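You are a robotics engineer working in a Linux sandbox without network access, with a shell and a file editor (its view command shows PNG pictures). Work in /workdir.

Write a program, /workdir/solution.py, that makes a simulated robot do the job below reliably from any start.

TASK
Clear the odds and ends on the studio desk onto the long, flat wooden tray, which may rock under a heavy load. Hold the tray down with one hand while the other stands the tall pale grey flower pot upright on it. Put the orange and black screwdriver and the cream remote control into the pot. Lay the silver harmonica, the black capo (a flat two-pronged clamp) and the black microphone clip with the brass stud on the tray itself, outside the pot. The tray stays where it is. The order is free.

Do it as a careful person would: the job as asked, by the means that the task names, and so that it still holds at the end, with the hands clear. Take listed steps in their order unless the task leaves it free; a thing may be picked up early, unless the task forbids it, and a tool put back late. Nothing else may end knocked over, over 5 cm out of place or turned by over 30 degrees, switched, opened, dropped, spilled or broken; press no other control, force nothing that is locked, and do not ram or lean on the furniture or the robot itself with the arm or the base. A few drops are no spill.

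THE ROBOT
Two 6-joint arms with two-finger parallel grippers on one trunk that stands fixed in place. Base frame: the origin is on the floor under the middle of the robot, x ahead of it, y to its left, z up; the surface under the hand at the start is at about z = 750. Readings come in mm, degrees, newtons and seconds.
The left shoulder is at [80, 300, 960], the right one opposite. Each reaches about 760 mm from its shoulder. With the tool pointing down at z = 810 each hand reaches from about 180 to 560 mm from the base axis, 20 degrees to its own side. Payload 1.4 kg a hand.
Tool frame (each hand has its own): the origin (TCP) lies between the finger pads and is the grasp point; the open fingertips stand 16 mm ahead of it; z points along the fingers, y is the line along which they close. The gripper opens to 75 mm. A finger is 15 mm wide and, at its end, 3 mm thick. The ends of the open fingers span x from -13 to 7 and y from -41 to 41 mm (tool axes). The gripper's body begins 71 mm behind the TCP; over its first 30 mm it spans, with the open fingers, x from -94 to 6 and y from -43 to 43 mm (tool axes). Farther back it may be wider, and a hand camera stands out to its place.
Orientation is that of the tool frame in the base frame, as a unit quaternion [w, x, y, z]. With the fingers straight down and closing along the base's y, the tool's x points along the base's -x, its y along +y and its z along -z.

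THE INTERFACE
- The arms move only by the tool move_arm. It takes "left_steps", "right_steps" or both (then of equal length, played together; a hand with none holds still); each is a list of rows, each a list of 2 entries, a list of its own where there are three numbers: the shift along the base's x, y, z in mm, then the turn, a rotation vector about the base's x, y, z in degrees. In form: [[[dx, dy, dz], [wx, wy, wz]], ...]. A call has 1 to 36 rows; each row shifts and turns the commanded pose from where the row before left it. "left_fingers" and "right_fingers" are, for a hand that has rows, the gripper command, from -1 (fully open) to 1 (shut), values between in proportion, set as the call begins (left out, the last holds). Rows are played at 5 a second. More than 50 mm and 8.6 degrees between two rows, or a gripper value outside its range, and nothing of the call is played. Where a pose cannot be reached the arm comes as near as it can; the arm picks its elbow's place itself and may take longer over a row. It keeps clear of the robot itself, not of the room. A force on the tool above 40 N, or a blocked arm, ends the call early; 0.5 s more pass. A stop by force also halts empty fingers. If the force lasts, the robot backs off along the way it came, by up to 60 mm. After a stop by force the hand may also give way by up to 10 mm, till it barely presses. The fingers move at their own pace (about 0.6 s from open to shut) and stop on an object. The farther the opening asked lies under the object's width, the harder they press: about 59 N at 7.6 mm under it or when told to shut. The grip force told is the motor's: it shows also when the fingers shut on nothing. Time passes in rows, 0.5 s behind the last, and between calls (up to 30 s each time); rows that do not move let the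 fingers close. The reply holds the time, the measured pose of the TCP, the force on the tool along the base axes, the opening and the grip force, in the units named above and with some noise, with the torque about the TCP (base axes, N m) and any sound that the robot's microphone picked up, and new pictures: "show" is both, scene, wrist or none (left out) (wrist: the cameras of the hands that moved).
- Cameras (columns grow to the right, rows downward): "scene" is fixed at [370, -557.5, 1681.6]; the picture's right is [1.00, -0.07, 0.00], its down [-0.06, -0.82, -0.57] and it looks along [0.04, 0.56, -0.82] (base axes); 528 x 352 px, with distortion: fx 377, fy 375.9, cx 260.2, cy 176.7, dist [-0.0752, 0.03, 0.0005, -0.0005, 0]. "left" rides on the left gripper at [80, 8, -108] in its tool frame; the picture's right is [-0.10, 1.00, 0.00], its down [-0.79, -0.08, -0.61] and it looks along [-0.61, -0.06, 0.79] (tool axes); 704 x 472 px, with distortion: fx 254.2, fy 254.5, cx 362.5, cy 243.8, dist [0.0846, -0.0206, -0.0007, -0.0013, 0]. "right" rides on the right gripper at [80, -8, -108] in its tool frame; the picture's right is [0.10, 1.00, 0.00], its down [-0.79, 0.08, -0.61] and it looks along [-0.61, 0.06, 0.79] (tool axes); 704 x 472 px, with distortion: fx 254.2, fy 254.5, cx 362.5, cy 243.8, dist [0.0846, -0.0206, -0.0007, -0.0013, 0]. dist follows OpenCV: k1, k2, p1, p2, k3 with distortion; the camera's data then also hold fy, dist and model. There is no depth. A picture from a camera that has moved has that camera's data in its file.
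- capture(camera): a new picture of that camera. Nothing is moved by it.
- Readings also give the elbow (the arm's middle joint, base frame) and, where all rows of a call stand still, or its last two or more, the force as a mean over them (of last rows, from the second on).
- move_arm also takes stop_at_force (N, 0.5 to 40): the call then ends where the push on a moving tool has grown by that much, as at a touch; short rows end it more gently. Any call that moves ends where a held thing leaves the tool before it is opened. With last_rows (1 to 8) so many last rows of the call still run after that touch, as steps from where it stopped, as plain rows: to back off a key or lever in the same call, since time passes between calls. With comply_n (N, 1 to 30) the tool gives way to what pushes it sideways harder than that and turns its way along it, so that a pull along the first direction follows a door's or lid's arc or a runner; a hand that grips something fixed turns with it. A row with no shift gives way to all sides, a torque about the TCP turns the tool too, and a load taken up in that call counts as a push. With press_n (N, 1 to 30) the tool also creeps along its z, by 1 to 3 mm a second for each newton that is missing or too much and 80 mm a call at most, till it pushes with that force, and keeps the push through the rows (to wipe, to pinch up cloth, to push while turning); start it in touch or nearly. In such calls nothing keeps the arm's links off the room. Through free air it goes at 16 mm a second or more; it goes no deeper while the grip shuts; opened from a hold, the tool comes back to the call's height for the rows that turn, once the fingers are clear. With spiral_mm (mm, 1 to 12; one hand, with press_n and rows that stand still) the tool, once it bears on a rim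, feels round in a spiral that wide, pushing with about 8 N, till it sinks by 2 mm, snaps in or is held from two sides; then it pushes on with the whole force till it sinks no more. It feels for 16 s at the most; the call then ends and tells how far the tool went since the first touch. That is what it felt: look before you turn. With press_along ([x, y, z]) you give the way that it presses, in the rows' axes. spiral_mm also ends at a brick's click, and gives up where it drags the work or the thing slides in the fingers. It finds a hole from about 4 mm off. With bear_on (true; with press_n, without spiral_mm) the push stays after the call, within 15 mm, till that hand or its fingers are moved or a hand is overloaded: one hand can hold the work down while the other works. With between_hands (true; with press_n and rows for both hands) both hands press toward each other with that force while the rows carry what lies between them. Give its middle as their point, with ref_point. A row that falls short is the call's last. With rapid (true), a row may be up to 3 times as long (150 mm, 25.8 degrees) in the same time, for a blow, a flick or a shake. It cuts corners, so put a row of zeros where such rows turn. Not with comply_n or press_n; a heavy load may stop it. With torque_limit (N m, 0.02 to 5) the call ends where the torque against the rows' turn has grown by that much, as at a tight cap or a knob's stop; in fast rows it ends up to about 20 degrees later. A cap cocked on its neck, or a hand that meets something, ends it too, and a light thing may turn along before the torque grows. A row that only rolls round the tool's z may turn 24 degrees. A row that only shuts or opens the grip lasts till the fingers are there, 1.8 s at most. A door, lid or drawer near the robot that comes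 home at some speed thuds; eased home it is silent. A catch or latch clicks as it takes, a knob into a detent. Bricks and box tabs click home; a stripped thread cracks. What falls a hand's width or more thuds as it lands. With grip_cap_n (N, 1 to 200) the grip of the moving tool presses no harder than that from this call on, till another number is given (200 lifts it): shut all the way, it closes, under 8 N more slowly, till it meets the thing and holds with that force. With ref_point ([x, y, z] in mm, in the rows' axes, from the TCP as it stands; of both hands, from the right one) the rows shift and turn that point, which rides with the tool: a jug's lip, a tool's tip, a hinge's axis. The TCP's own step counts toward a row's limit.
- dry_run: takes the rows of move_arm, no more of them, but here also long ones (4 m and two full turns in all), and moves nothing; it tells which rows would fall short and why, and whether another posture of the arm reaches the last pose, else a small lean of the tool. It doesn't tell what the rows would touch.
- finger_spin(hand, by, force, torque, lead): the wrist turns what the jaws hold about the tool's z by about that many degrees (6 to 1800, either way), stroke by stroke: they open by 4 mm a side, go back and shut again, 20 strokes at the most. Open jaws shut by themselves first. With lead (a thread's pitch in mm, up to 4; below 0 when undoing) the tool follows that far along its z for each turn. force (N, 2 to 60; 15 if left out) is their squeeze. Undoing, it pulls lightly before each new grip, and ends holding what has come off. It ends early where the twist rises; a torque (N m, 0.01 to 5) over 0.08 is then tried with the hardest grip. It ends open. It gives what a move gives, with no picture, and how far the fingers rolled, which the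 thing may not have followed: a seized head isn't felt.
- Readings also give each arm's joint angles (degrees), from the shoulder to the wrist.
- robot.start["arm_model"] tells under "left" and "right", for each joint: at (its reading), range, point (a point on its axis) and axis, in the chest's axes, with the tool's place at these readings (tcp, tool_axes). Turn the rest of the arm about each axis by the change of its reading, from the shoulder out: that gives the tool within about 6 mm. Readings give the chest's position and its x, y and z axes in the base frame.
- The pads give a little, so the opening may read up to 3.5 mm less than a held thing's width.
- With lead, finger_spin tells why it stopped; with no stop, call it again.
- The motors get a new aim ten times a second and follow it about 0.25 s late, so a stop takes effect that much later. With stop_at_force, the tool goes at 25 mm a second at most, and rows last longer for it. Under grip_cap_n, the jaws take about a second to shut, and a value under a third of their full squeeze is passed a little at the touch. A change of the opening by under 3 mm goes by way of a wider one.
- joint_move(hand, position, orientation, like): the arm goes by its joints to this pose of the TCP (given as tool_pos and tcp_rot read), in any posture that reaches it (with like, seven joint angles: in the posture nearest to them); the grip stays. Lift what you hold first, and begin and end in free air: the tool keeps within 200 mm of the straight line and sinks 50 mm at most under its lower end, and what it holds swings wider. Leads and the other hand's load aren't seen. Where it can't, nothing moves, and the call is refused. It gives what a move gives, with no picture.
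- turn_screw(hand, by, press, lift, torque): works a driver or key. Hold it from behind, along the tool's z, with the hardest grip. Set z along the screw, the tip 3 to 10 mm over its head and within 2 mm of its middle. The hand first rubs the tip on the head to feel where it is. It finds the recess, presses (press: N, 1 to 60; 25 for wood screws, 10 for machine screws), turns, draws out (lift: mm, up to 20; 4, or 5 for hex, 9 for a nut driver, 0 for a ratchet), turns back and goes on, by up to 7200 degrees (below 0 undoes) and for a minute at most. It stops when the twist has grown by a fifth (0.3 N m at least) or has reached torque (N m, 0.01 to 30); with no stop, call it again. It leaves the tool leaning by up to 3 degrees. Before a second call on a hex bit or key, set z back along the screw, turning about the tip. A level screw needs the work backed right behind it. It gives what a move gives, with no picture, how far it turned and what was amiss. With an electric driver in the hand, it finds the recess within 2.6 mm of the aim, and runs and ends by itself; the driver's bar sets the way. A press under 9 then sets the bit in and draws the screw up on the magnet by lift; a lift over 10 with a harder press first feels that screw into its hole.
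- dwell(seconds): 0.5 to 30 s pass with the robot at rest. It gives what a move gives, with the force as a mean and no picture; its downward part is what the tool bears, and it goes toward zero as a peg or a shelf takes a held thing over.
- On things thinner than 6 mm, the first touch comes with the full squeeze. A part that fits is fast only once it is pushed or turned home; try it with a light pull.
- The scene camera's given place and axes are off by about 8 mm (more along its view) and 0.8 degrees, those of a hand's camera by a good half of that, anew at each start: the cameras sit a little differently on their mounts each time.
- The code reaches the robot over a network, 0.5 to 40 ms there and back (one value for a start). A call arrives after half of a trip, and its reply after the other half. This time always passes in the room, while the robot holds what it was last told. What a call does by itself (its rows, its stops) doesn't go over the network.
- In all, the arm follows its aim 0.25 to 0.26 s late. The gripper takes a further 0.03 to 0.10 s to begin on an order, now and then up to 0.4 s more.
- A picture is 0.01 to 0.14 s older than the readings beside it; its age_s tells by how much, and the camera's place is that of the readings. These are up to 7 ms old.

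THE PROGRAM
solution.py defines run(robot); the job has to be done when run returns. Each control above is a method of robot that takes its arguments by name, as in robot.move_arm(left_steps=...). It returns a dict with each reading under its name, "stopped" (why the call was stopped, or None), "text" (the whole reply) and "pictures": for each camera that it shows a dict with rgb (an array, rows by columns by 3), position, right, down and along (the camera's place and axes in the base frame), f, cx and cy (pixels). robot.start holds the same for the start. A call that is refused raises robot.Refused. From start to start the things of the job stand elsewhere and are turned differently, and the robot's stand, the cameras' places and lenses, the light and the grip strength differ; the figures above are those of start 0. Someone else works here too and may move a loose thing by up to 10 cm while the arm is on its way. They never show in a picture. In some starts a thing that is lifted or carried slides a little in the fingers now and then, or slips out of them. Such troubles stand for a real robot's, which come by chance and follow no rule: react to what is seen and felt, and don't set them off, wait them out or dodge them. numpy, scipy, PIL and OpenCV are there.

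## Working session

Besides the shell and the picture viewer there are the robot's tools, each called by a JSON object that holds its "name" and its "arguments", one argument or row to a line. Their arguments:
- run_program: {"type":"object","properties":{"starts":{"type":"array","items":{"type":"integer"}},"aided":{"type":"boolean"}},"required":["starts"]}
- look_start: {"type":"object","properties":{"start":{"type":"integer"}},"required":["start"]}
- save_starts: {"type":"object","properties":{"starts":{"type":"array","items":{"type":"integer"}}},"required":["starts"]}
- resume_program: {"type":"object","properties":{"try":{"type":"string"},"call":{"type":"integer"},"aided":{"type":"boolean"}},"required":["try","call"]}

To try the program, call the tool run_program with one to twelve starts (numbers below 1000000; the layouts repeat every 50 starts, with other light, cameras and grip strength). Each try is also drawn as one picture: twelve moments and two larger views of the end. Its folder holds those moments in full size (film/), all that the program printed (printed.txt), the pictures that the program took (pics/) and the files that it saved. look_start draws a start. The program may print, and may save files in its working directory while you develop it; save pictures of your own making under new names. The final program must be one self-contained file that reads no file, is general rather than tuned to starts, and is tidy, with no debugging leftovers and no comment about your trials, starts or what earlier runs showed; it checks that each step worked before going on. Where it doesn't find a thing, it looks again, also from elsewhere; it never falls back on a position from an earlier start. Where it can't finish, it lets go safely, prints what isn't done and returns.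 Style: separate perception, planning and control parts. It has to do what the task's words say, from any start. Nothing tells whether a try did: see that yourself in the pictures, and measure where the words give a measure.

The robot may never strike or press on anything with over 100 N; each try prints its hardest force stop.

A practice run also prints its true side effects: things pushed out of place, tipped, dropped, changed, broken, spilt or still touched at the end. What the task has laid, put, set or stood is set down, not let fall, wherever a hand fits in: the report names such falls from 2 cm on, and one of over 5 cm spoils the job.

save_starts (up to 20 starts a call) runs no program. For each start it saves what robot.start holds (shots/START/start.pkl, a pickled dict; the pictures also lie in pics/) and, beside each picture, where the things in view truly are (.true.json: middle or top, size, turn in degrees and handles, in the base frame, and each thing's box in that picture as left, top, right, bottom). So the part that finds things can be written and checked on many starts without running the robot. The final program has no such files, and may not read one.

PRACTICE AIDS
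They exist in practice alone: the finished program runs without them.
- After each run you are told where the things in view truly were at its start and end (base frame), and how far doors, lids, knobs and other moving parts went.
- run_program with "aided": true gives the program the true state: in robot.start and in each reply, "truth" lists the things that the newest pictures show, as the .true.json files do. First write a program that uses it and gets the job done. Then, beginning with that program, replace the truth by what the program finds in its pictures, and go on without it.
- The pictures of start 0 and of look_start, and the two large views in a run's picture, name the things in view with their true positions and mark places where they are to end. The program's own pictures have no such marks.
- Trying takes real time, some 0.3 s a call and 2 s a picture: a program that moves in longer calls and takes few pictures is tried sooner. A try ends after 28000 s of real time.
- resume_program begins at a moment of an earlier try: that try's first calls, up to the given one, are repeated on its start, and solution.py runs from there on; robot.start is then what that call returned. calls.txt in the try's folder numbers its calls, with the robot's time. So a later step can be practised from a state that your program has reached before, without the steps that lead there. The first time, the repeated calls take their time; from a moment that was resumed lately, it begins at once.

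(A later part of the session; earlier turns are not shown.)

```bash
                plans = [own] + [self.transfer(shape, {**self.scene.poses, POT: Pose(place)}) for shape in waiting]
                cost = sum(plan[0] if plan else 100 for plan in plans)
                note("   pot place", along, [plan and round(plan[0], 1) for plan in plans])  #DBG
                if cost < best_cost:
                    best_cost, best = cost, place
            if best_cost < 6 * (1 + len(waiting)):
                break
        if best is None:
            raise Trouble("there is no way to take the pot to the tray")
        return best

    def tray_hold(self, hand, carrier_pose, pot_place, opening):
        """A pose whose fingertips rest on the tray, well away from the pot's place and the hand that brings it."""
        room = self.room(hand, {**self.scene.poses, POT: Pose(pot_place)}, other_pose=carrier_pose)
        poses, costs = [], []
        for x, y, yaw, lean in lattice(range(-190, 191, 20), (-30, -5, 20, 45), (0, -45, 45), (0, -20)):
            pose = tool_pose(self.scene.tray.apply([x, y, TRAY_BED]), yaw)
            pose.R = pose.R @ turn([0, lean, 0])
            poses.append(pose.shifted(-(fingertips(opening) @ pose.R.T)[:, 2].min() * UP))
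            costs.append(abs(yaw) / 90 + abs(lean) / 40 + abs(y) / 60 + (200 / np.linalg.norm(pose.p - pot_place + UP)) ** 2)
        costs += room.judge([[pose, pose.shifted(HOVER * UP)] for pose in poses], opening + 8)
        if costs.min() == np.inf:
            raise Trouble("there is no room to hold the tray down")
        return poses[costs.argmin()]

    def viewpoint(self, xy, hands=HANDS):
        """The hand and the pose for a good look down at a place, or None."""
        sight, found = unit(np.array([-0.3, 0, 1])), []
        for hand in hands:
            choices = lattice(range(-80, 81, 20), (-15, 0, 15), (10, 0, -15, -30), (230, 280, 330))
            poses = [tool_pose((*xy, DESK_Z), *choice[:3]) @ Pose(-choice[3] * sight - nominal_mount(hand).p)
                     for choice in choices]
            costs = self.room(hand).judge([[pose, pose.shifted(-15 * UP)] for pose in poses], FULL_OPENING)
            for pose, choice, cost in zip(poses, choices, costs):
                line = np.linspace((*xy, DESK_Z), pose.apply(nominal_mount(hand).p), 12)[2:]
                hidden = POT in self.scene.poses and distance_to(POT, self.scene.poses[POT], line).min() < 25
                found.append((cost + 5 * hidden + 8 * (1 + pose.R[2] @ sight) + abs(choice[0]) / 100
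                              + abs(choice[3] - 290) / 60 - SIDE[hand] * xy[1] / 300, hand, pose))
        cost, hand, pose = min(found, key=lambda option: option[0])
        return (hand, pose) if cost < np.inf else None
E
sed -i 's/^from dataclasses import dataclass, field/from dataclasses import dataclass, field, replace\nfrom functools import cache/' src/a_base.py
cd dev; cat >> lib.py <<'E'
sol.note=lambda *a:print(*a)
sol.seen=lambda sc,sh,P,q:None
def slim(sc):
    for v in sc.survey+sc.close_ups: v.colours=None
    return sc
E
cat > s1.py <<'E'
from lib import *
for run in sys.argv[1:]:
    L=loadlog(run);T=truthof(run);t0=time.time()
    sol.seen=lambda sc,sh,P,q:print(' ',sh.name,P.p-tpose(T,sh,sc.tray).p,'%.0f q%.2f'%((P.yaw-tpose(T,sh,sc.tray).yaw+180)%360-180,q))
    sol.note=lambda *a:print([x[2] for x in a[1]],end='')
    cal=Calibration(L[0]);sc=Scene(cal,[cal.view(L[i],h) for i in range(7) for h in HANDS])
    print(run,time.time()-t0,sc.tray.local(sc.front_edge.p),sc.front_edge.yaw-sc.tray.yaw)
    im=np.uint8(np.dstack([sc.gear_distance<0,sc.lead_distance<0,sum(footprint(s,p,sc.grid)>0 for s,p in [*sc.poses.items(),(TRAY,sc.tray)])>0]))*200
    im[~sc.on_desk(sc.grid.points(750))]+=40
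    cv2.imwrite(f'/workdir/pics/map_{run}.png',im[...,::-1])
    pickle.dump(slim(sc),open(glob.glob('/workdir/runs/'+run+'*')[0]+'/scene.pkl','wb'))
E
export OMP_NUM_THREADS=1; (python s1.py 004_start4 004_start8 > o1.txt &  python s1.py 004_start9 005 > o2.txt; wait) 2>&1 | tail -8; cat o1.txt o2.txt; python -c "
from lib import *
mont([cv2.imread(f)[...,::-1] for f in sorted(glob.glob('/workdir/pics/map_*'))],2,'a',1.4)"
```

```text
  flower pot [ 0.15 -0.1   2.5 ] 91 q0.91
[0.71, 0.51, 0.16, 0.25]  screwdriver [-3.    0.28  0.  ] -2 q0.71
[0.81, 0.45, 0.07, 0.13]  remote control [ 2.01 -0.97  0.  ] -179 q0.81
[0.77, 0.44, 0.17, 0.34]  harmonica [ 0.63 -0.33  0.  ] 0 q0.77
[0.75, 0.49, 0.3, 0.13]  capo [-0.57 -0.19  0.  ] -1 q0.75
[0.58, 0.51, 0.32, 0.4]  microphone clip [-1.86  0.    0.  ] -1 q0.58
004_start4 38.708725690841675 [   1.39 -106.49    0.  ] 89.94603012500819
  flower pot [-0.18  0.2   3.  ] 91 q0.87
[0.72, 0.48, 0.27, 0.26]  screwdriver [-2.03  0.78  0.  ] -2 q0.72
[0.75, 0.5, 0.25, 0.14]  remote control [ 0.6  -0.77  0.  ] 179 q0.75
[0.73, 0.44, 0.02, 0.32]  harmonica [2.41 0.68 0.  ] -0 q0.73
[0.73, 0.17, 0.32, 0.18]  capo [-0.12 -0.1   0.  ] 0 q0.73
[0.64, 0.2, 0.2, 0.17]  microphone clip [0.47 1.02 0.  ] 1 q0.64
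004_start8 39.25349044799805 [   1.83 -101.98    0.  ] 90.02706018047199
  flower pot [1.04 0.82 1.  ] 90 q0.87
[0.82, 0.49, 0.35, 0.31]  screwdriver [-0.9   0.82  0.  ] 1 q0.82
[0.92, 0.56, 0.31, 0.3]  remote control [ 0.74 -0.23  0.  ] 180 q0.92
[0.74, 0.4, 0.09, 0.2]  harmonica [1.6  0.77 0.  ] 1 q0.74
[0.81, 0.43, 0.25, 0.27]  capo [-0.72  0.58  0.  ] -0 q0.81
[0.78, 0.13, 0.13, 0.19]  microphone clip [0.05 0.3  0.  ] -1 q0.78
004_start9 38.96470069885254 [ -0.29 -99.     0.  ] 90.02949299609077
  flower pot [0.3  0.42 3.  ] 92 q0.84
[0.75, 0.44, 0.27, 0.17]  screwdriver [-1.18  0.7   0.  ] -1 q0.75
[0.84, 0.55, 0.29, 0.19]  remote control [ 0.6  -1.23  0.  ] 0 q0.84
[0.75, 0.39, 0.19, 0.4]  harmonica [ 2.1  -0.33  0.  ] -1 q0.75
[0.79, 0.34, 0.36, 0.13]  capo [-0.48  0.49  0.  ] -1 q0.79
[0.66, 0.1, 0.22, 0.16]  microphone clip [0.13 0.33 0.  ] -1 q0.66
005 38.122692346572876 [   2.69 -100.46    0.  ] 90.1324363591952
```

View /workdir/pics/a.png

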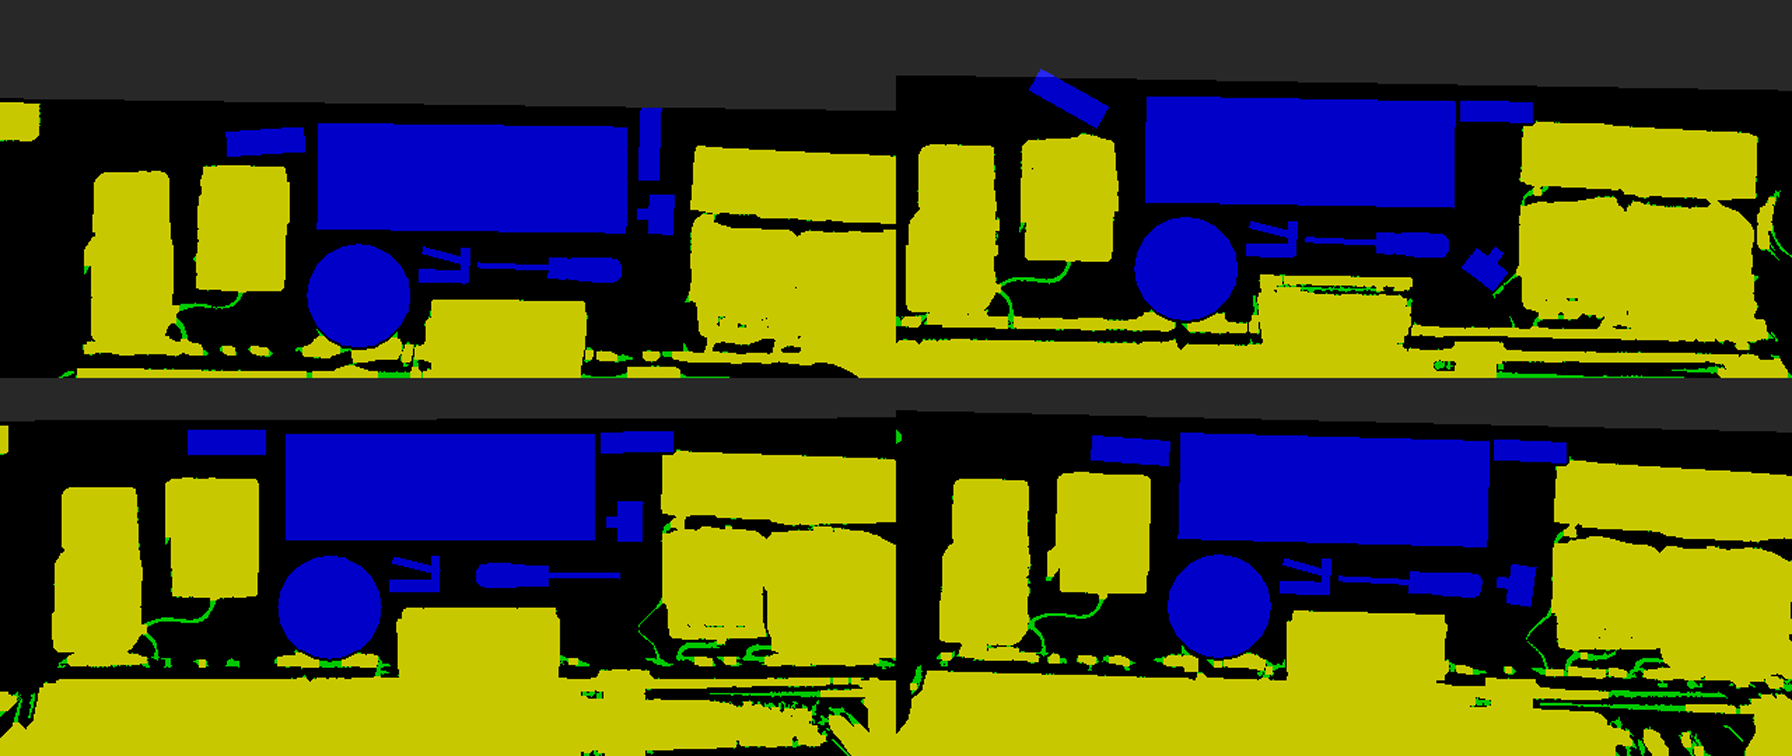

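```bash
cd /workdir && ls . src dev runs && wc -l src/*.py && cat src/a_base.py src/a_shapes.py
```

```text
.:
dev
pics
runs
shots
solution.py
src
start0
tab.py
tab2.py

dev:
ba.py
c1.py
c2.py
c3.py
c4.py
c5.py
c6.py
c7.py
c8.py
c9.py
cam.py
common.txt
dbg.txt
exp1.txt
exp2.txt
exp3.txt
f1.py
fing.pkl
fing.py
fit.py
fr.py
fr2.py
fr3.py
kin.py
lib.py
o1.txt
o2.txt
p1.py
s1.py
sol.py
t1.py
t2.py
t3.py
v1.py
v2.py
v3.py
v4.py
v5.py
v6.py
v7.py
w1.py

runs:
003_start3
004_start4
004_start8
004_start9
005_start0
006_start0
007_start0
008_start5

src:
a_base.py
a_shapes.py
b_calib.py
c_perception.py
d_planning.py
e_control.py
  237 src/a_base.py
   99 src/a_shapes.py
  291 src/b_calib.py
  368 src/c_perception.py
  350 src/d_planning.py
   76 src/e_control.py
 1421 total
"""Clear the studio desk onto the wooden tray.

The file has five parts: the shapes of the robot and the things, calibration,
perception, planning and control.  Lengths are in mm and angles in degrees.
"""
import itertools
from dataclasses import dataclass, field, replace
from functools import cache

import cv2
import numpy as np
from scipy import ndimage
from scipy.optimize import least_squares
from scipy.sparse import coo_matrix
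from scipy.sparse.csgraph import connected_components, dijkstra
from scipy.spatial import ConvexHull
from scipy.spatial.transform import Rotation

# =============================================================================
# Geometry
# =============================================================================

HANDS = ("left", "right")
SIDE = {"left": 1, "right": -1}
UP = np.array([0.0, 0.0, 1.0])
TOOL_DOWN = np.diag([-1.0, 1.0, -1.0])
DESK_Z = 750.0
FULL_OPENING = 75.0


class Trouble(Exception):
    """A step did not work."""


def turn(vector):
    """Rotation matrix (or matrices) of a rotation vector."""
    return Rotation.from_rotvec(np.radians(vector)).as_matrix()


def turn_vector(matrix):
    return np.degrees(Rotation.from_matrix(matrix).as_rotvec())


def unit(vector):
    return vector / np.maximum(np.linalg.norm(vector, axis=-1, keepdims=True), 1e-9)


def lattice(*axes):
    """All combinations of the given values, one per row."""
    return np.stack(np.meshgrid(*axes, indexing="ij"), -1).reshape(-1, len(axes)).astype(float)


class Pose:
    """A position p with an orientation R."""

    def __init__(self, p=(0, 0, 0), R=np.eye(3)):
        self.p, self.R = np.array(p, float), np.array(R, float)

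    def __matmul__(self, other):
        return Pose(self.p + self.R @ other.p, self.R @ other.R)

    def inverse(self):
        return Pose(-self.R.T @ self.p, self.R.T)

    def apply(self, points):
        return np.asarray(points, float) @ self.R.T + self.p

    def local(self, points):
        return (np.asarray(points, float) - self.p) @ self.R

    def shifted(self, shift):
        return Pose(self.p + shift, self.R)

    def toward(self, other, share):
        spin = turn_vector(other.R @ self.R.T)
        return Pose(self.p + share * (other.p - self.p), turn(share * spin) @ self.R)

    def gap(self, other):
        """Distance and angle to another pose."""
        return np.linalg.norm(other.p - self.p), np.linalg.norm(turn_vector(other.R @ self.R.T))

    @property
    def yaw(self):
        return np.degrees(np.arctan2(self.R[1, 0], self.R[0, 0]))


def flat_pose(x, y, z, yaw):
    return Pose((x, y, z), turn(yaw * UP))


def tool_pose(p, yaw=0.0, lean_x=0.0, lean_y=0.0):
    """The tool pointing down, turned by yaw, then leant about the base's x and y."""
    return Pose(p, turn([lean_x, lean_y, 0]) @ turn(yaw * UP) @ TOOL_DOWN)


class Chain:
    """Kinematics of one arm, for many postures at once."""

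    JOINTS = [0, 1, 3, 4, 5, 6]

    def __init__(self, start, hand):
        model = start["arm_model"][hand]
        chest = Pose(start["chest position"], np.transpose(start["chest axes"]))
        self.home = np.array(model["at"])[self.JOINTS]
        self.limits = np.array(model["range"])[self.JOINTS]
        self.points = chest.apply(np.array(model["point"])[self.JOINTS])
        self.axes = unit(np.array(model["axis"])[self.JOINTS] @ chest.R.T)
        self.tool = chest @ Pose(model["tcp"], turn(turn_vector(np.transpose(model["tool_axes"]))))

    def forward(self, angles):
        """Tool positions and orientations, and each joint's point and axis."""
        angles = np.atleast_2d(angles)
        R = np.tile(np.eye(3), (len(angles), 1, 1))
        shift = np.zeros((len(angles), 3))
        points, axes = [], []
        for point, axis, change in zip(self.points, self.axes, (angles - self.home).T):
            points.append(R @ point + shift)
            axes.append(R @ axis)
            R = R @ turn(change[:, None] * axis)
            shift = points[-1] - R @ point
        return R @ self.tool.p + shift, R @ self.tool.R, np.stack(points, 1), np.stack(axes, 1)

    def pose(self, angles):
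        p, R, _, _ = self.forward(angles)
        return Pose(p[0], R[0])

    def solve(self, poses, margin=0.0, offsets=0.0):
        """Joint angles for tool poses, and whether each is reached with a margin to the joints' limits."""
        p, R = np.array([pose.p for pose in poses]), np.array([pose.R for pose in poses])
        angles = np.tile(self.home, (len(p), 1))
        low, high = self.limits[:, 0] + offsets + margin, self.limits[:, 1] + offsets - margin
        for _ in range(16):
            at, facing, points, axes = self.forward(angles)
            error = np.hstack([p - at, 200 * np.radians(turn_vector(R @ facing.transpose(0, 2, 1)))])
            J = np.concatenate([np.cross(axes, at[:, None] - points), 200 * axes], 2)
            step = np.degrees(np.linalg.solve(J @ J.transpose(0, 2, 1) + 60 * np.eye(6),
                                              J @ error[..., None]))[..., 0]
            step /= np.maximum(1, np.abs(step).max(1, keepdims=True) / 25)
            angles = np.clip(angles + step, low, high)
        return angles, np.linalg.norm(error, axis=1) < 1


def read_pose(reply, hand):
    w, x, y, z = reply[hand + "_tcp_rot"]
    return Pose(reply[hand + "_tool_pos"], Rotation.from_quat([x, y, z, w]).as_matrix())


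def read_angles(reply, hand):
    return np.array(reply[hand + "_joint angles"])[Chain.JOINTS]


class View:
    """A picture of a hand camera, with the readings that came with it.

    Its tone holds each pixel's lightness, warmth and redness, as logarithms.
    """

    def __init__(self, reply, hand):
        picture = reply["pictures"][hand]
        self.hand = hand
        self.rgb = np.ascontiguousarray(picture["rgb"], np.uint8)
        self.lens = np.array([[picture["f"], 0, picture["cx"]],
                              [0, picture.get("fy", picture["f"]), picture["cy"]], [0, 0, 1.0]])
        self.dist = np.array(picture.get("dist", np.zeros(5)), float)
        self.angles = read_angles(reply, hand)
        self.reading = read_pose(reply, hand)
        self.opening = reply[hand + "_width"]
        red, green, blue = cv2.split(np.log(cv2.GaussianBlur(self.rgb.astype(np.float32), (0, 0), 0.7) + 8))
        self.tone = cv2.merge([(red + green + blue) / 3, red - blue, red + blue - 2 * green])
        self.camera = None      # true pose: x to the right, y down, z along the view
        self.clear = None       # pixels that the gripper does not cover
        self.features = None    # spots that other views may show too
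        self.colours = None     # for each named colour, how sure each pixel is to have it
        self.of_desk = None     # clear pixels that show the desk or what lies on it

    def project(self, points, camera=None):
        """Pixels of points; far outside the picture for points out of view."""
        q = (camera or self.camera).local(points)
        x, y = np.moveaxis(q[..., :2] / np.maximum(q[..., 2:], 1e-3), -1, 0)
        k1, k2, p1, p2, k3 = self.dist
        r2 = np.minimum(x * x + y * y, 3.0)
        gain = 1 + r2 * (k1 + r2 * (k2 + r2 * k3))
        bent = np.stack([x * gain + 2 * p1 * x * y + p2 * (r2 + 2 * x * x),
                         y * gain + 2 * p2 * x * y + p1 * (r2 + 2 * y * y)], -1)
        pixels = bent * np.diag(self.lens)[:2] + self.lens[:2, 2]
        pixels[(r2 >= 3.0) | (q[..., 2] < 1)] = -999
        return pixels

    def bearings(self, pixels):
        """Unit rays of pixels in the camera's axes."""
        flat = cv2.undistortPointsIter(np.reshape(pixels, (-1, 1, 2)).astype(float), self.lens,
                                       self.dist, None, None, (3, 30, 1e-6)).reshape(-1, 2)
        return unit(np.c_[flat, np.ones(len(flat))])

    def on_level(self, pixels, z):
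        """Where the rays of pixels meet a level plane."""
        rays = self.bearings(pixels) @ self.camera.R.T
        return self.camera.p + rays * (z - self.camera.p[2]) / np.minimum(rays[:, 2:], -0.05)


def sample(image, pixels):
    """Values of an image at any array of pixels; zero outside it."""
    flat = pixels.reshape(-1, 2).astype(np.float32)
    padded = np.vstack([flat, np.zeros((-len(flat) % 1024, 2), np.float32)]).reshape(-1, 1024, 2)
    values = cv2.remap(image, padded, None, cv2.INTER_LINEAR)
    return values.reshape((-1,) + image.shape[2:])[:len(flat)].reshape(pixels.shape[:-1] + image.shape[2:])


class Grid:
    """Square cells over a part of the desk: rows along x, columns along y."""

    def __init__(self, low, high, cell):
        self.low, self.cell = np.array(low, float), cell
        self.xy = np.stack(np.meshgrid(np.arange(low[0], high[0], cell), np.arange(low[1], high[1], cell),
                                       indexing="ij"), -1).astype(float)
        self.shape = self.xy.shape[:2]

    def points(self, z):
        return np.dstack([self.xy, np.broadcast_to(z, self.shape)])

    def lookup(self, values, points):
        cells = np.rint((points[..., :2] - self.low) / self.cell).astype(int)
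        return values[np.clip(cells[..., 0], 0, self.shape[0] - 1), np.clip(cells[..., 1], 0, self.shape[1] - 1)]


WORK_AREA = ((240, -640), (780, 640))



def interpolate(waypoints, step, turn_step):
    """Poses along straight lines through the waypoints, the first one included."""
    path = [waypoints[0]]
    for a, b in zip(waypoints, waypoints[1:]):
        distance, angle = a.gap(b)
        count = int(max(distance / step, angle / turn_step)) + 1
        path += [a.toward(b, (i + 1) / count) for i in range(count)]
    return path


# =============================================================================
# The things: convex coloured parts in a frame on the surface that they lie on
# =============================================================================

def block(xs, ys, zs):
    return lattice(xs, ys, zs)


def ring(radius, z, count=48):
    angles = np.arange(count) * 2 * np.pi / count
    return np.c_[radius * np.cos(angles), radius * np.sin(angles), np.full(count, z)]


def rod(a, b, radius, end_radius=None):
    tip_over = Rotation.align_vectors([np.subtract(b, a)], [UP])[0]
    return np.vstack([tip_over.apply(ring(radius, 0, 12)) + a, tip_over.apply(ring(end_radius or radius, 0, 12)) + b])


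def trough(x, radius, half_length):
    """The slats of a round trough that lies along y, open at the top."""
    rim = [(x + r * np.sin(a), radius - r * np.cos(a)) for a in np.radians(np.linspace(-135, 135, 10))
           for r in (radius + 0.7, radius - 2.5)]
    return [np.array([(u, y, z) for u, z in rim[i:i + 4] for y in (-half_length, half_length)])
            for i in range(0, len(rim) - 2, 2)]


@dataclass(eq=False)
class Grip:
    """A place where a thing can be pinched."""
    at: tuple               # the point between the pads
    across: float           # direction in which the fingers close
    width: float
    openings: tuple         # the most forgiving one first
    bite: tuple             # how far the fingertips must, and should, reach past that point
    most_roll: int = 0      # how far the line between the fingertips may slope
    cost: float = 0.0


@dataclass(eq=False)
class Shape:
    name: str
    parts: list             # colour and corner points of each
    grips: list = field(default_factory=list)

    def __post_init__(self):
        self.points = np.vstack([points for _, points in self.parts])
        self.height = self.points[:, 2].max()
        self.radius = np.hypot(*self.points[:, :2].T).max()
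        self.faces = [np.unique(ConvexHull(points).equations.round(4), axis=0) for _, points in self.parts]


TRAY_BED, TRAY_STRIP = 8.0, 14.0
BED_LOW, BED_HIGH = np.array([-220, -53]), np.array([220, 75])
TRAY = Shape("tray", [("tray", block([-220, 220], [-75, 75], [0, TRAY_BED])),
                      ("tray", block([-220, 220], [-75, -53], [0, TRAY_STRIP]))])

POT_HEIGHT, POT_WALL, POT_FLOOR = 185.0, 6.0, 9.0
POT_LEVELS, POT_RADII = [0, 25, 100, POT_HEIGHT], [52, 62, 67, 73]
POT = Shape("flower pot", [("pale", np.vstack([ring(r, z, 20) for r, z in zip(POT_RADII, POT_LEVELS)]))],
            [Grip(turn(bearing * UP) @ (68.5, 0, POT_HEIGHT - 24), bearing, 6.5, (40,), (10, 10))
             for bearing in range(0, 360, 20)])

SCREWDRIVER = Shape("screwdriver",
                    [("silver", rod((0, 0, 15), (50, 0, 14.5), 3)),
                     ("silver", rod((50, 0, 14.5), (100, 0, 14), 3)),
                     ("orange", np.vstack([rod((-103, 0, 16), (-98, 0, 16), 8, 15),
                                           rod((-98, 0, 16), (-88, 0, 16), 15, 16.5)])),
                     ("orange", rod((-24, 0, 15), (-1, 0, 15), 14.5)),
                     ("black", np.vstack([rod((-88, 0, 16), (-55, 0, 16), 16.5),
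                                          rod((-55, 0, 16), (-25, 0, 15), 16.5, 13.5)]))],
                    [Grip((-68, 0, 16), 90, 32, (54, 46), (5, 12), 25)])

REMOTE = Shape("remote control", [("cream", block([-55, 0, 55], [-17, 17], [1, 10]))],
               [Grip((x, 0, 5.5), 90, 33.5, (54, 48, 43), (4, 5.5)) for x in (-40, 40)])

HARMONICA = Shape("harmonica", [("silver", np.vstack([block([-51, 0, 51], [-14, 14], [6, 15]),
                                                      block([-49, 49], [-11, 11], [1, 20])]))],
                  [Grip((x, 0, 10.5), 90, 27, (48, 42, 37), (3, 8), 10, abs(x) / 15) for x in (0, -15, 15, -30, 30)])

CLIP = Shape("microphone clip",
             [("brass", rod((10, 0, 17), (25.5, 0, 17), 7))] + [("black", slat) for slat in trough(-8.5, 17, 27.5)],
             [Grip((0, 0, 17), 0, 51, (70, 63), (3, 10), 15),
              Grip((6, 0, 15), 90, 55, (73, 66), (3, 10), 15, 1.0),
              Grip((-23, 0, 15), 90, 55, (73, 66), (3, 10), 15, 2.5),
              Grip((-8.5, -19, 17), 0, 34, (52, 45), (5, 10), 20, 2.0),
              Grip((-8.5, 19, 17), 0, 34, (52, 45), (5, 10), 20, 2.0)])

CAPO = Shape("capo",
             [("black", rod((-29.5, -24, 6), (-29.5, 25, 6), 5.5)),
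              ("black", np.vstack([rod((-30, 20.5, 6), (36, 20.5, 6), 5.5), block([-25, 36], [9], [1, 11])])),
              ("black", rod((-28, -5, 6), (31, -19, 6), 4.5)),
              ("silver", rod((-29, -5, 11), (-29, -5, 12), 6.5))],
             [Grip((-29.5, -22, 6), 0, 11, (28, 23), (4, 6), 5),
              Grip((0, 4, 6), 90, 44, (62, 56), (3, 6), 5, 0.5),
              Grip((12, 17.5, 6), 90, 17, (30,), (3, 6), 10, 1.5)])

FOR_TRAY, FOR_POT = (HARMONICA, CLIP, CAPO), (SCREWDRIVER, REMOTE)
```

```bash
cd /workdir && cat src/b_calib.py
```

```text
# =============================================================================
# Calibration: where the cameras and the fingers truly are
# =============================================================================

# Outline of a finger as its camera sees it (tool axes, y counted from the pad),
# from the outer root over the tip down the back edge; then the carriage's edge.
FINGER_OUTLINE = np.array([[10.8, 20.8, -58.9], [8.1, 23.3, -54.3], [6.9, 7.1, -12.1], [6.9, 2.3, 14.9],
                           [5.3, 0.2, 16.3], [-6.4, -0.3, 14.1], [-39.5, 1.2, -24.2],
                           [9.3, -12.8, -64.8], [9.3, -31.5, -64.7]])
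FINGER_EDGES = [(0, 1, 4), (1, 2, 12), (2, 3, 6), (3, 4, 2), (4, 5, 4), (5, 6, 12)]
CARRIAGE_EDGE = (7, 8, 6)
# The tray's upper edges, anticlockwise; its x runs along it and its raised strip is at -y.
TRAY_EDGES = np.array([[[220, 75, 8], [-220, 75, 8]], [[-220, 75, 8], [-220, -50, 8]],
                       [[-220, -75, 14], [220, -75, 14]], [[220, -50, 8], [220, 75, 8]]], float)
MOUNT_SPREAD = np.array([4, 4, 4, 0.3, 0.3, 0.3])


def nominal_mount(hand):
    """The camera's pose in the tool frame as built."""
    s = SIDE[hand]
    axes = [[-0.0976 * s, 0.9952, 0], [-0.7872, -0.0772 * s, -0.6118], [-0.6089, -0.0597 * s, 0.7910]]
    return Pose([79.8, 7.7 * s, -108], turn(turn_vector(np.transpose(axes))))


def nudged(pose, change):
    return Pose(pose.p + change[:3], turn(change[3:]) @ pose.R)


def outline_pixels(view, camera, points, tangents):
    """Pixels of outline points and the picture normals there."""
    pixels = view.project(points, camera)
    along = unit(view.project(points + 0.01 * tangents, camera) - pixels)
    return pixels, np.stack([along[..., 1], -along[..., 0]], -1)


def finger_outline(view):
    points, tangents = [], []
    for side in (-1, 1):
        for a, b, count in FINGER_EDGES + [CARRIAGE_EDGE] * (side == SIDE[view.hand]):
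            run = FINGER_OUTLINE[b] - FINGER_OUTLINE[a]
            shares = (np.arange(count)[:, None] + 0.5) / count * 0.8 + 0.1
            points.append((FINGER_OUTLINE[a] + shares * run + [0, view.opening / 2, 0]) * [1, side, 1])
            tangents.append(np.tile(-side * run * [1, side, 1], (count, 1)))
    return np.vstack(points), np.vstack(tangents)


def fit_mount(views):
    """The camera's pose on the hand, from the outline of the dark open fingers in its pictures."""
    view, nominal = views[0], nominal_mount(views[0].hand)
    light = np.mean([np.sqrt(v.rgb.max(2).astype(np.float32)) for v in views], 0)
    points, tangents = finger_outline(view)
    shifts = lattice(*[np.arange(-14, 14.1, 1)] * 3)
    pixels, normals = outline_pixels(view, nominal, points - shifts[:, None], tangents)
    contrast = sample(light, pixels + 2.5 * normals) - sample(light, pixels - 2.5 * normals)
    change = np.r_[shifts[np.clip(contrast, -1, 2).mean(1).argmax()], 0, 0, 0]
    offsets = np.arange(-4, 4.1, 0.2)
    for _ in range(3):
        pixels, normals = outline_pixels(view, nudged(nominal, change), points, tangents)
        across = pixels[:, None] + offsets[:, None] * normals[:, None]
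        rise = sample(light, across + normals[:, None]) ** 2 - sample(light, across - normals[:, None]) ** 2
        edge = across[np.arange(len(points)), rise.argmax(1)]

        def misfit(x):
            off = ((view.project(points, nudged(nominal, x)) - edge) * normals).sum(1)
            return np.r_[off[rise.max(1) > 6] / 0.7, x / MOUNT_SPREAD]

        change = least_squares(misfit, change, loss="soft_l1").x
    return nudged(nominal, change)


def uncovered_pixels(view, mount):
    """Mask of the picture without the fingers and the gripper's body."""
    covered = np.zeros(view.rgb.shape[:2], np.uint8)
    finger = np.vstack([FINGER_OUTLINE[:7], [[-75, 1, -66], [-40, 23, -72], [9, 23, -68]]])
    body = lattice([-90, 10], [-43, -20, 0, 20, 43], [-64, -80, -105])
    outlines = [view.project((finger + [0, view.opening / 2, 0]) * [1, side, 1], mount) for side in (-1, 1)]
    corners = view.project(body, mount)
    corners = corners[corners[:, 0] > -900]
    corners = np.vstack([corners, corners + [0, 300]])
    outlines.append(cv2.convexHull(corners.astype(np.float32)))
    for outline in outlines:
        cv2.fillPoly(covered, [np.rint(outline).astype(np.int32)], 1)
    covered[:3] = 1
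    return 1 - cv2.dilate(covered, np.ones((7, 7), np.uint8)).astype(np.float32)


class ArmModel:
    """Turns an arm's readings into true poses: joint offsets, sag under its own weight, camera mount."""

    # Spread of the unknowns: six joint offsets, four compliances (degrees per N m), the mount.
    SPREAD = np.array([0.7, 0.7, 0.7, 2.5, 2.5, 3.5, 0.06, 0.1, 0.4, 0.4, 0.5, 0.5, 0.5, 0.2, 0.2, 0.2])
    PLAY = np.array([0.12, 0.1, 0.1, 0.2, 0.2, 0.2])
    LIMIT_MARGIN = np.array([4, 4, 12, 3, 6, 3])

    def __init__(self, start, hand):
        self.chain = Chain(start, hand)
        self.finger_mount = nominal_mount(hand)
        self.errors = np.zeros(len(self.SPREAD))

    @property
    def mount(self):
        return nudged(self.finger_mount, self.errors[10:])

    def bending(self, angles):
        """Matrix from the offsets and compliances to the error of each joint."""
        p, R, points, axes = (part[0] for part in self.chain.forward(angles))
        centres = np.array([points[0], points[1:3].mean(0), points[2:4].mean(0), points[4], points[5],
                            p + R @ [-44, 0, -90]])
        weights = -np.outer([0, 14, 10, 4.5, 4, 5], UP) / 1000
        torques = [axes[j] @ np.cross(centres[j:] - points[j], weights[j:]).sum(0) for j in range(6)]
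        return np.hstack([np.eye(6), np.diag(torques)[:, 1:5]])

    def true_pose(self, reading, angles, play=0.0):
        true_angles = angles + self.bending(angles) @ self.errors[:10] + play
        return self.chain.pose(true_angles) @ self.chain.pose(angles).inverse() @ reading

    def postures(self, poses):
        """True joint angles for true poses, and whether the arm reaches each with ease."""
        return self.chain.solve(poses, self.LIMIT_MARGIN, self.errors[:6])

    def readings_for(self, poses):
        """What the motors read when the tool truly is at each of these poses."""
        angles, _ = self.chain.solve(poses, offsets=self.errors[:6])
        return [self.chain.pose(q - self.bending(q) @ self.errors[:10]) @ self.chain.pose(q).inverse() @ t
                for q, t in zip(angles, poses)]

    def camera_slopes(self, view):
        """How the camera's place and turn (radians) change with the errors and with the joints' play."""
        _, R, points, axes = (part[0] for part in self.chain.forward(view.angles))
        joints = np.radians(np.vstack([np.cross(axes, view.camera.p - points).T, axes.T]))
        mount = np.block([[R, np.zeros((3, 3))], [np.zeros((3, 3)), np.radians(R)]])
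        return np.hstack([joints @ self.bending(view.angles), mount]), joints


def desk_features(view):
    """SIFT features of the picture as seen from straight above: pixels and descriptors."""
    height = view.camera.p[2] - DESK_Z
    reach = 1.9 * height
    grid = Grid(np.maximum(view.camera.p[:2] - reach, (150, -750)),
                np.minimum(view.camera.p[:2] + reach, (880, 750)), np.clip(height / 380, 0.5, 0.9))
    pixels = view.project(grid.points(DESK_Z + 15)).astype(np.float32)
    grey = sample(cv2.cvtColor(view.rgb, cv2.COLOR_RGB2GRAY), pixels)
    mask = cv2.erode((sample(view.clear, pixels) > 0.99).astype(np.uint8), np.ones((13, 13), np.uint8))
    sift = cv2.SIFT_create(nfeatures=2500, contrastThreshold=0.015, edgeThreshold=6)
    spots = {k.pt: cv2.KeyPoint(*k.pt, k.size, 0, k.response, k.octave)
             for k in sift.detect(grey, mask) if k.size * grid.cell < 14}
    spots, descriptors = sift.compute(grey, list(spots.values()))
    if not spots:
        return np.zeros((0, 2)), np.zeros((0, 128), np.float32)
    return (sample(pixels, np.array([k.pt for k in spots])),
            np.sqrt(descriptors / np.maximum(descriptors.sum(1, keepdims=True), 1)))


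def match_features(a, b):
    """Index pairs of the features that two views share."""
    (pixels_a, marks_a), (pixels_b, marks_b) = a.features, b.features
    if min(len(pixels_a), len(pixels_b)) < 10:
        return np.zeros((0, 2), int)
    unlike = np.sqrt(np.maximum(2 - 2 * marks_a @ marks_b.T, 0))
    at_a, at_b = a.on_level(pixels_a, DESK_Z + 15), b.on_level(pixels_b, DESK_Z + 15)
    unlike[np.hypot(at_a[:, :1] - at_b[:, 0], at_a[:, 1:2] - at_b[:, 1]) > 80] = 0.8
    best = unlike.argmin(1)
    first, second = np.partition(unlike, 1, axis=1)[:, :2].T
    good = np.flatnonzero((first < 0.75 * second) & (first < 0.42)
                          & (unlike.argmin(0)[best] == np.arange(len(best))))
    return np.c_[good, best[good]]


def feature_products(views, seen_in, track, bearings, points, tolerance):
    """Per view and feature, the products of the slopes by camera (6), by place (3) and the miss (1)."""
    rays = np.einsum("nij,nj->ni", np.array([v.camera.R for v in views])[seen_in], bearings)
    offsets = points[track] - np.array([v.camera.p for v in views])[seen_in]
    toward, distance = unit(offsets), np.linalg.norm(offsets, axis=1)
    miss = 300 * np.linalg.norm(toward - rays, axis=1)
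    weight = (300 / 0.7 / np.sqrt(1 + (miss / tolerance) ** 2))[:, None, None]
    by_point = weight * (np.eye(3) - toward[:, :, None] * toward[:, None]) / distance[:, None, None]
    by_turn = weight * np.cross(np.eye(3), rays[:, None])
    terms = np.concatenate([-by_point, by_turn, by_point, weight * (toward - rays)[..., None]], 2)
    products = np.zeros((len(views), len(points), 10, 10))
    products[seen_in, track] = terms.transpose(0, 2, 1) @ terms
    return products


def tray_edge_terms(view, tray, tolerance):
    """How far the tray's outline in a view lies from where it should, with the slopes by camera and by tray."""
    ends = tray.apply(TRAY_EDGES)
    shares = np.linspace(0.04, 0.96, 12)[:, None, None]
    points = (ends[:, 0] + shares * (ends[:, 1] - ends[:, 0])).reshape(-1, 3)
    tangents = np.tile(unit(ends[:, 1] - ends[:, 0]), (len(shares), 1))
    offsets = points - view.camera.p
    distance, outward = np.linalg.norm(offsets, axis=1)[:, None], unit(np.cross(offsets, tangents))
    steps = np.arange(-3 - tolerance, 3 + tolerance, 0.2)
    pixels = view.project(points[:, None] + steps[:, None] / 300 * (distance * outward)[:, None])
    rise = ndimage.gaussian_filter1d(sample(view.tone, pixels)[..., 1], 4, order=1, mode="nearest")
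    good = ((rise.max(1) > 0.006) & (sample(view.clear, pixels).min(1) > 0.99)
            & ((np.cross(tangents, UP) * offsets).sum(1) > 0))
    miss = steps[rise.argmax(1)]
    weight = good / 0.7 / np.sqrt(1 + (miss / tolerance) ** 2)
    by_shift = 300 * weight[:, None] * outward / distance
    by_turn = 300 * weight[:, None] * np.cross(offsets / distance, outward)
    by_yaw = np.radians((by_shift * np.cross(UP, points - tray.p)).sum(1))
    view.dbg = (miss * distance[:, 0] / 300, good)  #DBG
    return weight * miss, np.hstack([by_shift, by_turn]), -np.c_[by_shift[:, :2], by_yaw]


class Calibration:
    """Finds both arms' errors by a bundle adjustment over the survey pictures."""

    def __init__(self, start):
        self.arms = {hand: ArmModel(start, hand) for hand in HANDS}
        self.matches = {}

    def place(self, view, play=0.0):
        arm = self.arms[view.hand]
        view.camera = arm.true_pose(view.reading, view.angles, play) @ arm.mount

    def view(self, reply, hand):
        view = View(reply, hand)
        self.place(view)
        view.clear = uncovered_pixels(view, self.arms[hand].mount)
        return view

    def fit_mounts(self, views):
        for hand, arm in self.arms.items():
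            arm.finger_mount = fit_mount([v for v in views if v.hand == hand])
        for view in views:
            self.place(view)
            view.clear = uncovered_pixels(view, self.arms[view.hand].mount)

    def tracks(self, views):
        """Features seen in three views or more: view, point, pixel of each sighting."""
        fresh = [view for view in views if view.features is None]
        for view in fresh:
            view.features = desk_features(view)
        self.matches = {(a, b): match_features(a, b) if a in fresh or b in fresh else self.matches[a, b]
                        for a, b in itertools.combinations(views, 2)}
        first = np.cumsum([0] + [len(v.features[0]) for v in views])
        links = np.vstack([pairs + first[[views.index(a), views.index(b)]] for (a, b), pairs in self.matches.items()])
        _, track = connected_components(coo_matrix((np.ones(len(links)), links.T), (first[-1],) * 2), False)
        seen_in = np.repeat(np.arange(len(views)), np.diff(first))
        counts = coo_matrix((np.ones(len(track)), (track, seen_in))).toarray()
        keep = ((counts.sum(1) >= 3) & (counts.max(1) == 1))[track]
        if keep.sum() < 30:
            raise Trouble("the pictures have too little in common to measure the arms")
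        pixels = np.vstack([v.features[0] for v in views])
        return seen_in[keep], np.unique(track[keep], return_inverse=True)[1], pixels[keep]

    def adjust(self, views, tray=None, settled=False):
        """Gauss-Newton over the arms' errors, each view's joint play, the tray's pose and the features' places.

        The tray, once it is found, gives the scale and the level.  Returns its better pose,
        unless that is settled.
        """
        seen_in, track, pixels = self.tracks(views)
        count, size = len(views), len(ArmModel.SPREAD)
        bearings, points = np.zeros((len(track), 3)), np.zeros((track.max() + 1, 3))
        for i in np.unique(seen_in):
            bearings[seen_in == i] = views[i].bearings(pixels[seen_in == i])
            points[track[seen_in == i]] = views[i].on_level(pixels[seen_in == i], DESK_Z + 15)
        x = np.concatenate([self.arms[hand].errors for hand in HANDS] + [np.zeros(6 * count + 3)])
        prior = np.r_[ArmModel.SPREAD, ArmModel.SPREAD, np.tile(ArmModel.PLAY, count),
                      np.full(3, 0.01 if settled else 50)] ** -2.0
        for tolerance in np.maximum(12 * 0.7 ** np.arange(*((2, 12) if settled else (0, 20))), 0.6):
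            slopes = np.zeros((count, 6, len(x)))
            for i, view in enumerate(views):
                own = slice(size * HANDS.index(view.hand), size * (HANDS.index(view.hand) + 1))
                play = slice(2 * size + 6 * i, 2 * size + 6 * i + 6)
                self.arms[view.hand].errors = x[own]
                self.place(view, x[play])
                slopes[i, :, own], slopes[i, :, play] = self.arms[view.hand].camera_slopes(view)
            products = feature_products(views, seen_in, track, bearings, points, tolerance)
            per_view, per_point = products.sum(1), products.sum(0)
            spread = np.linalg.inv(per_point[:, 6:9, 6:9] + 1e-3 * np.eye(3))
            coupling = np.einsum("vcx,vpck->xpk", slopes, products[:, :, :6, 6:9], optimize=True)
            carried = np.einsum("xpk,pkl->xpl", coupling, spread).reshape(len(x), -1)
            normal = (np.einsum("vcx,vcd,vdy->xy", slopes, per_view[:, :6, :6], slopes, optimize=True)
                      - carried @ coupling.reshape(len(x), -1).T + np.diag(prior))
            slope = (np.einsum("vcx,vc->x", slopes, per_view[:, :6, 9])
                     - carried @ per_point[:, 6:9, 9].ravel() + prior * x)
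            moved = tray and flat_pose(*(tray.p[:2] + x[-3:-1]), DESK_Z, tray.yaw + x[-1])
            for view, by_unknowns in zip(views, slopes) if tray else ():
                miss, by_camera, by_tray = tray_edge_terms(view, moved, tolerance)
                rows = by_camera @ by_unknowns
                rows[:, -3:] = by_tray
                normal, slope = normal + rows.T @ rows, slope + rows.T @ miss
            step = -np.linalg.solve(normal, slope)
            x = x + step
            points -= np.einsum("pkl,pl->pk", spread, per_point[:, 6:9, 9] + np.tensordot(step, coupling, 1))
        self.dbg = (x, points, np.linalg.inv(normal))  #DBG
        return moved
```

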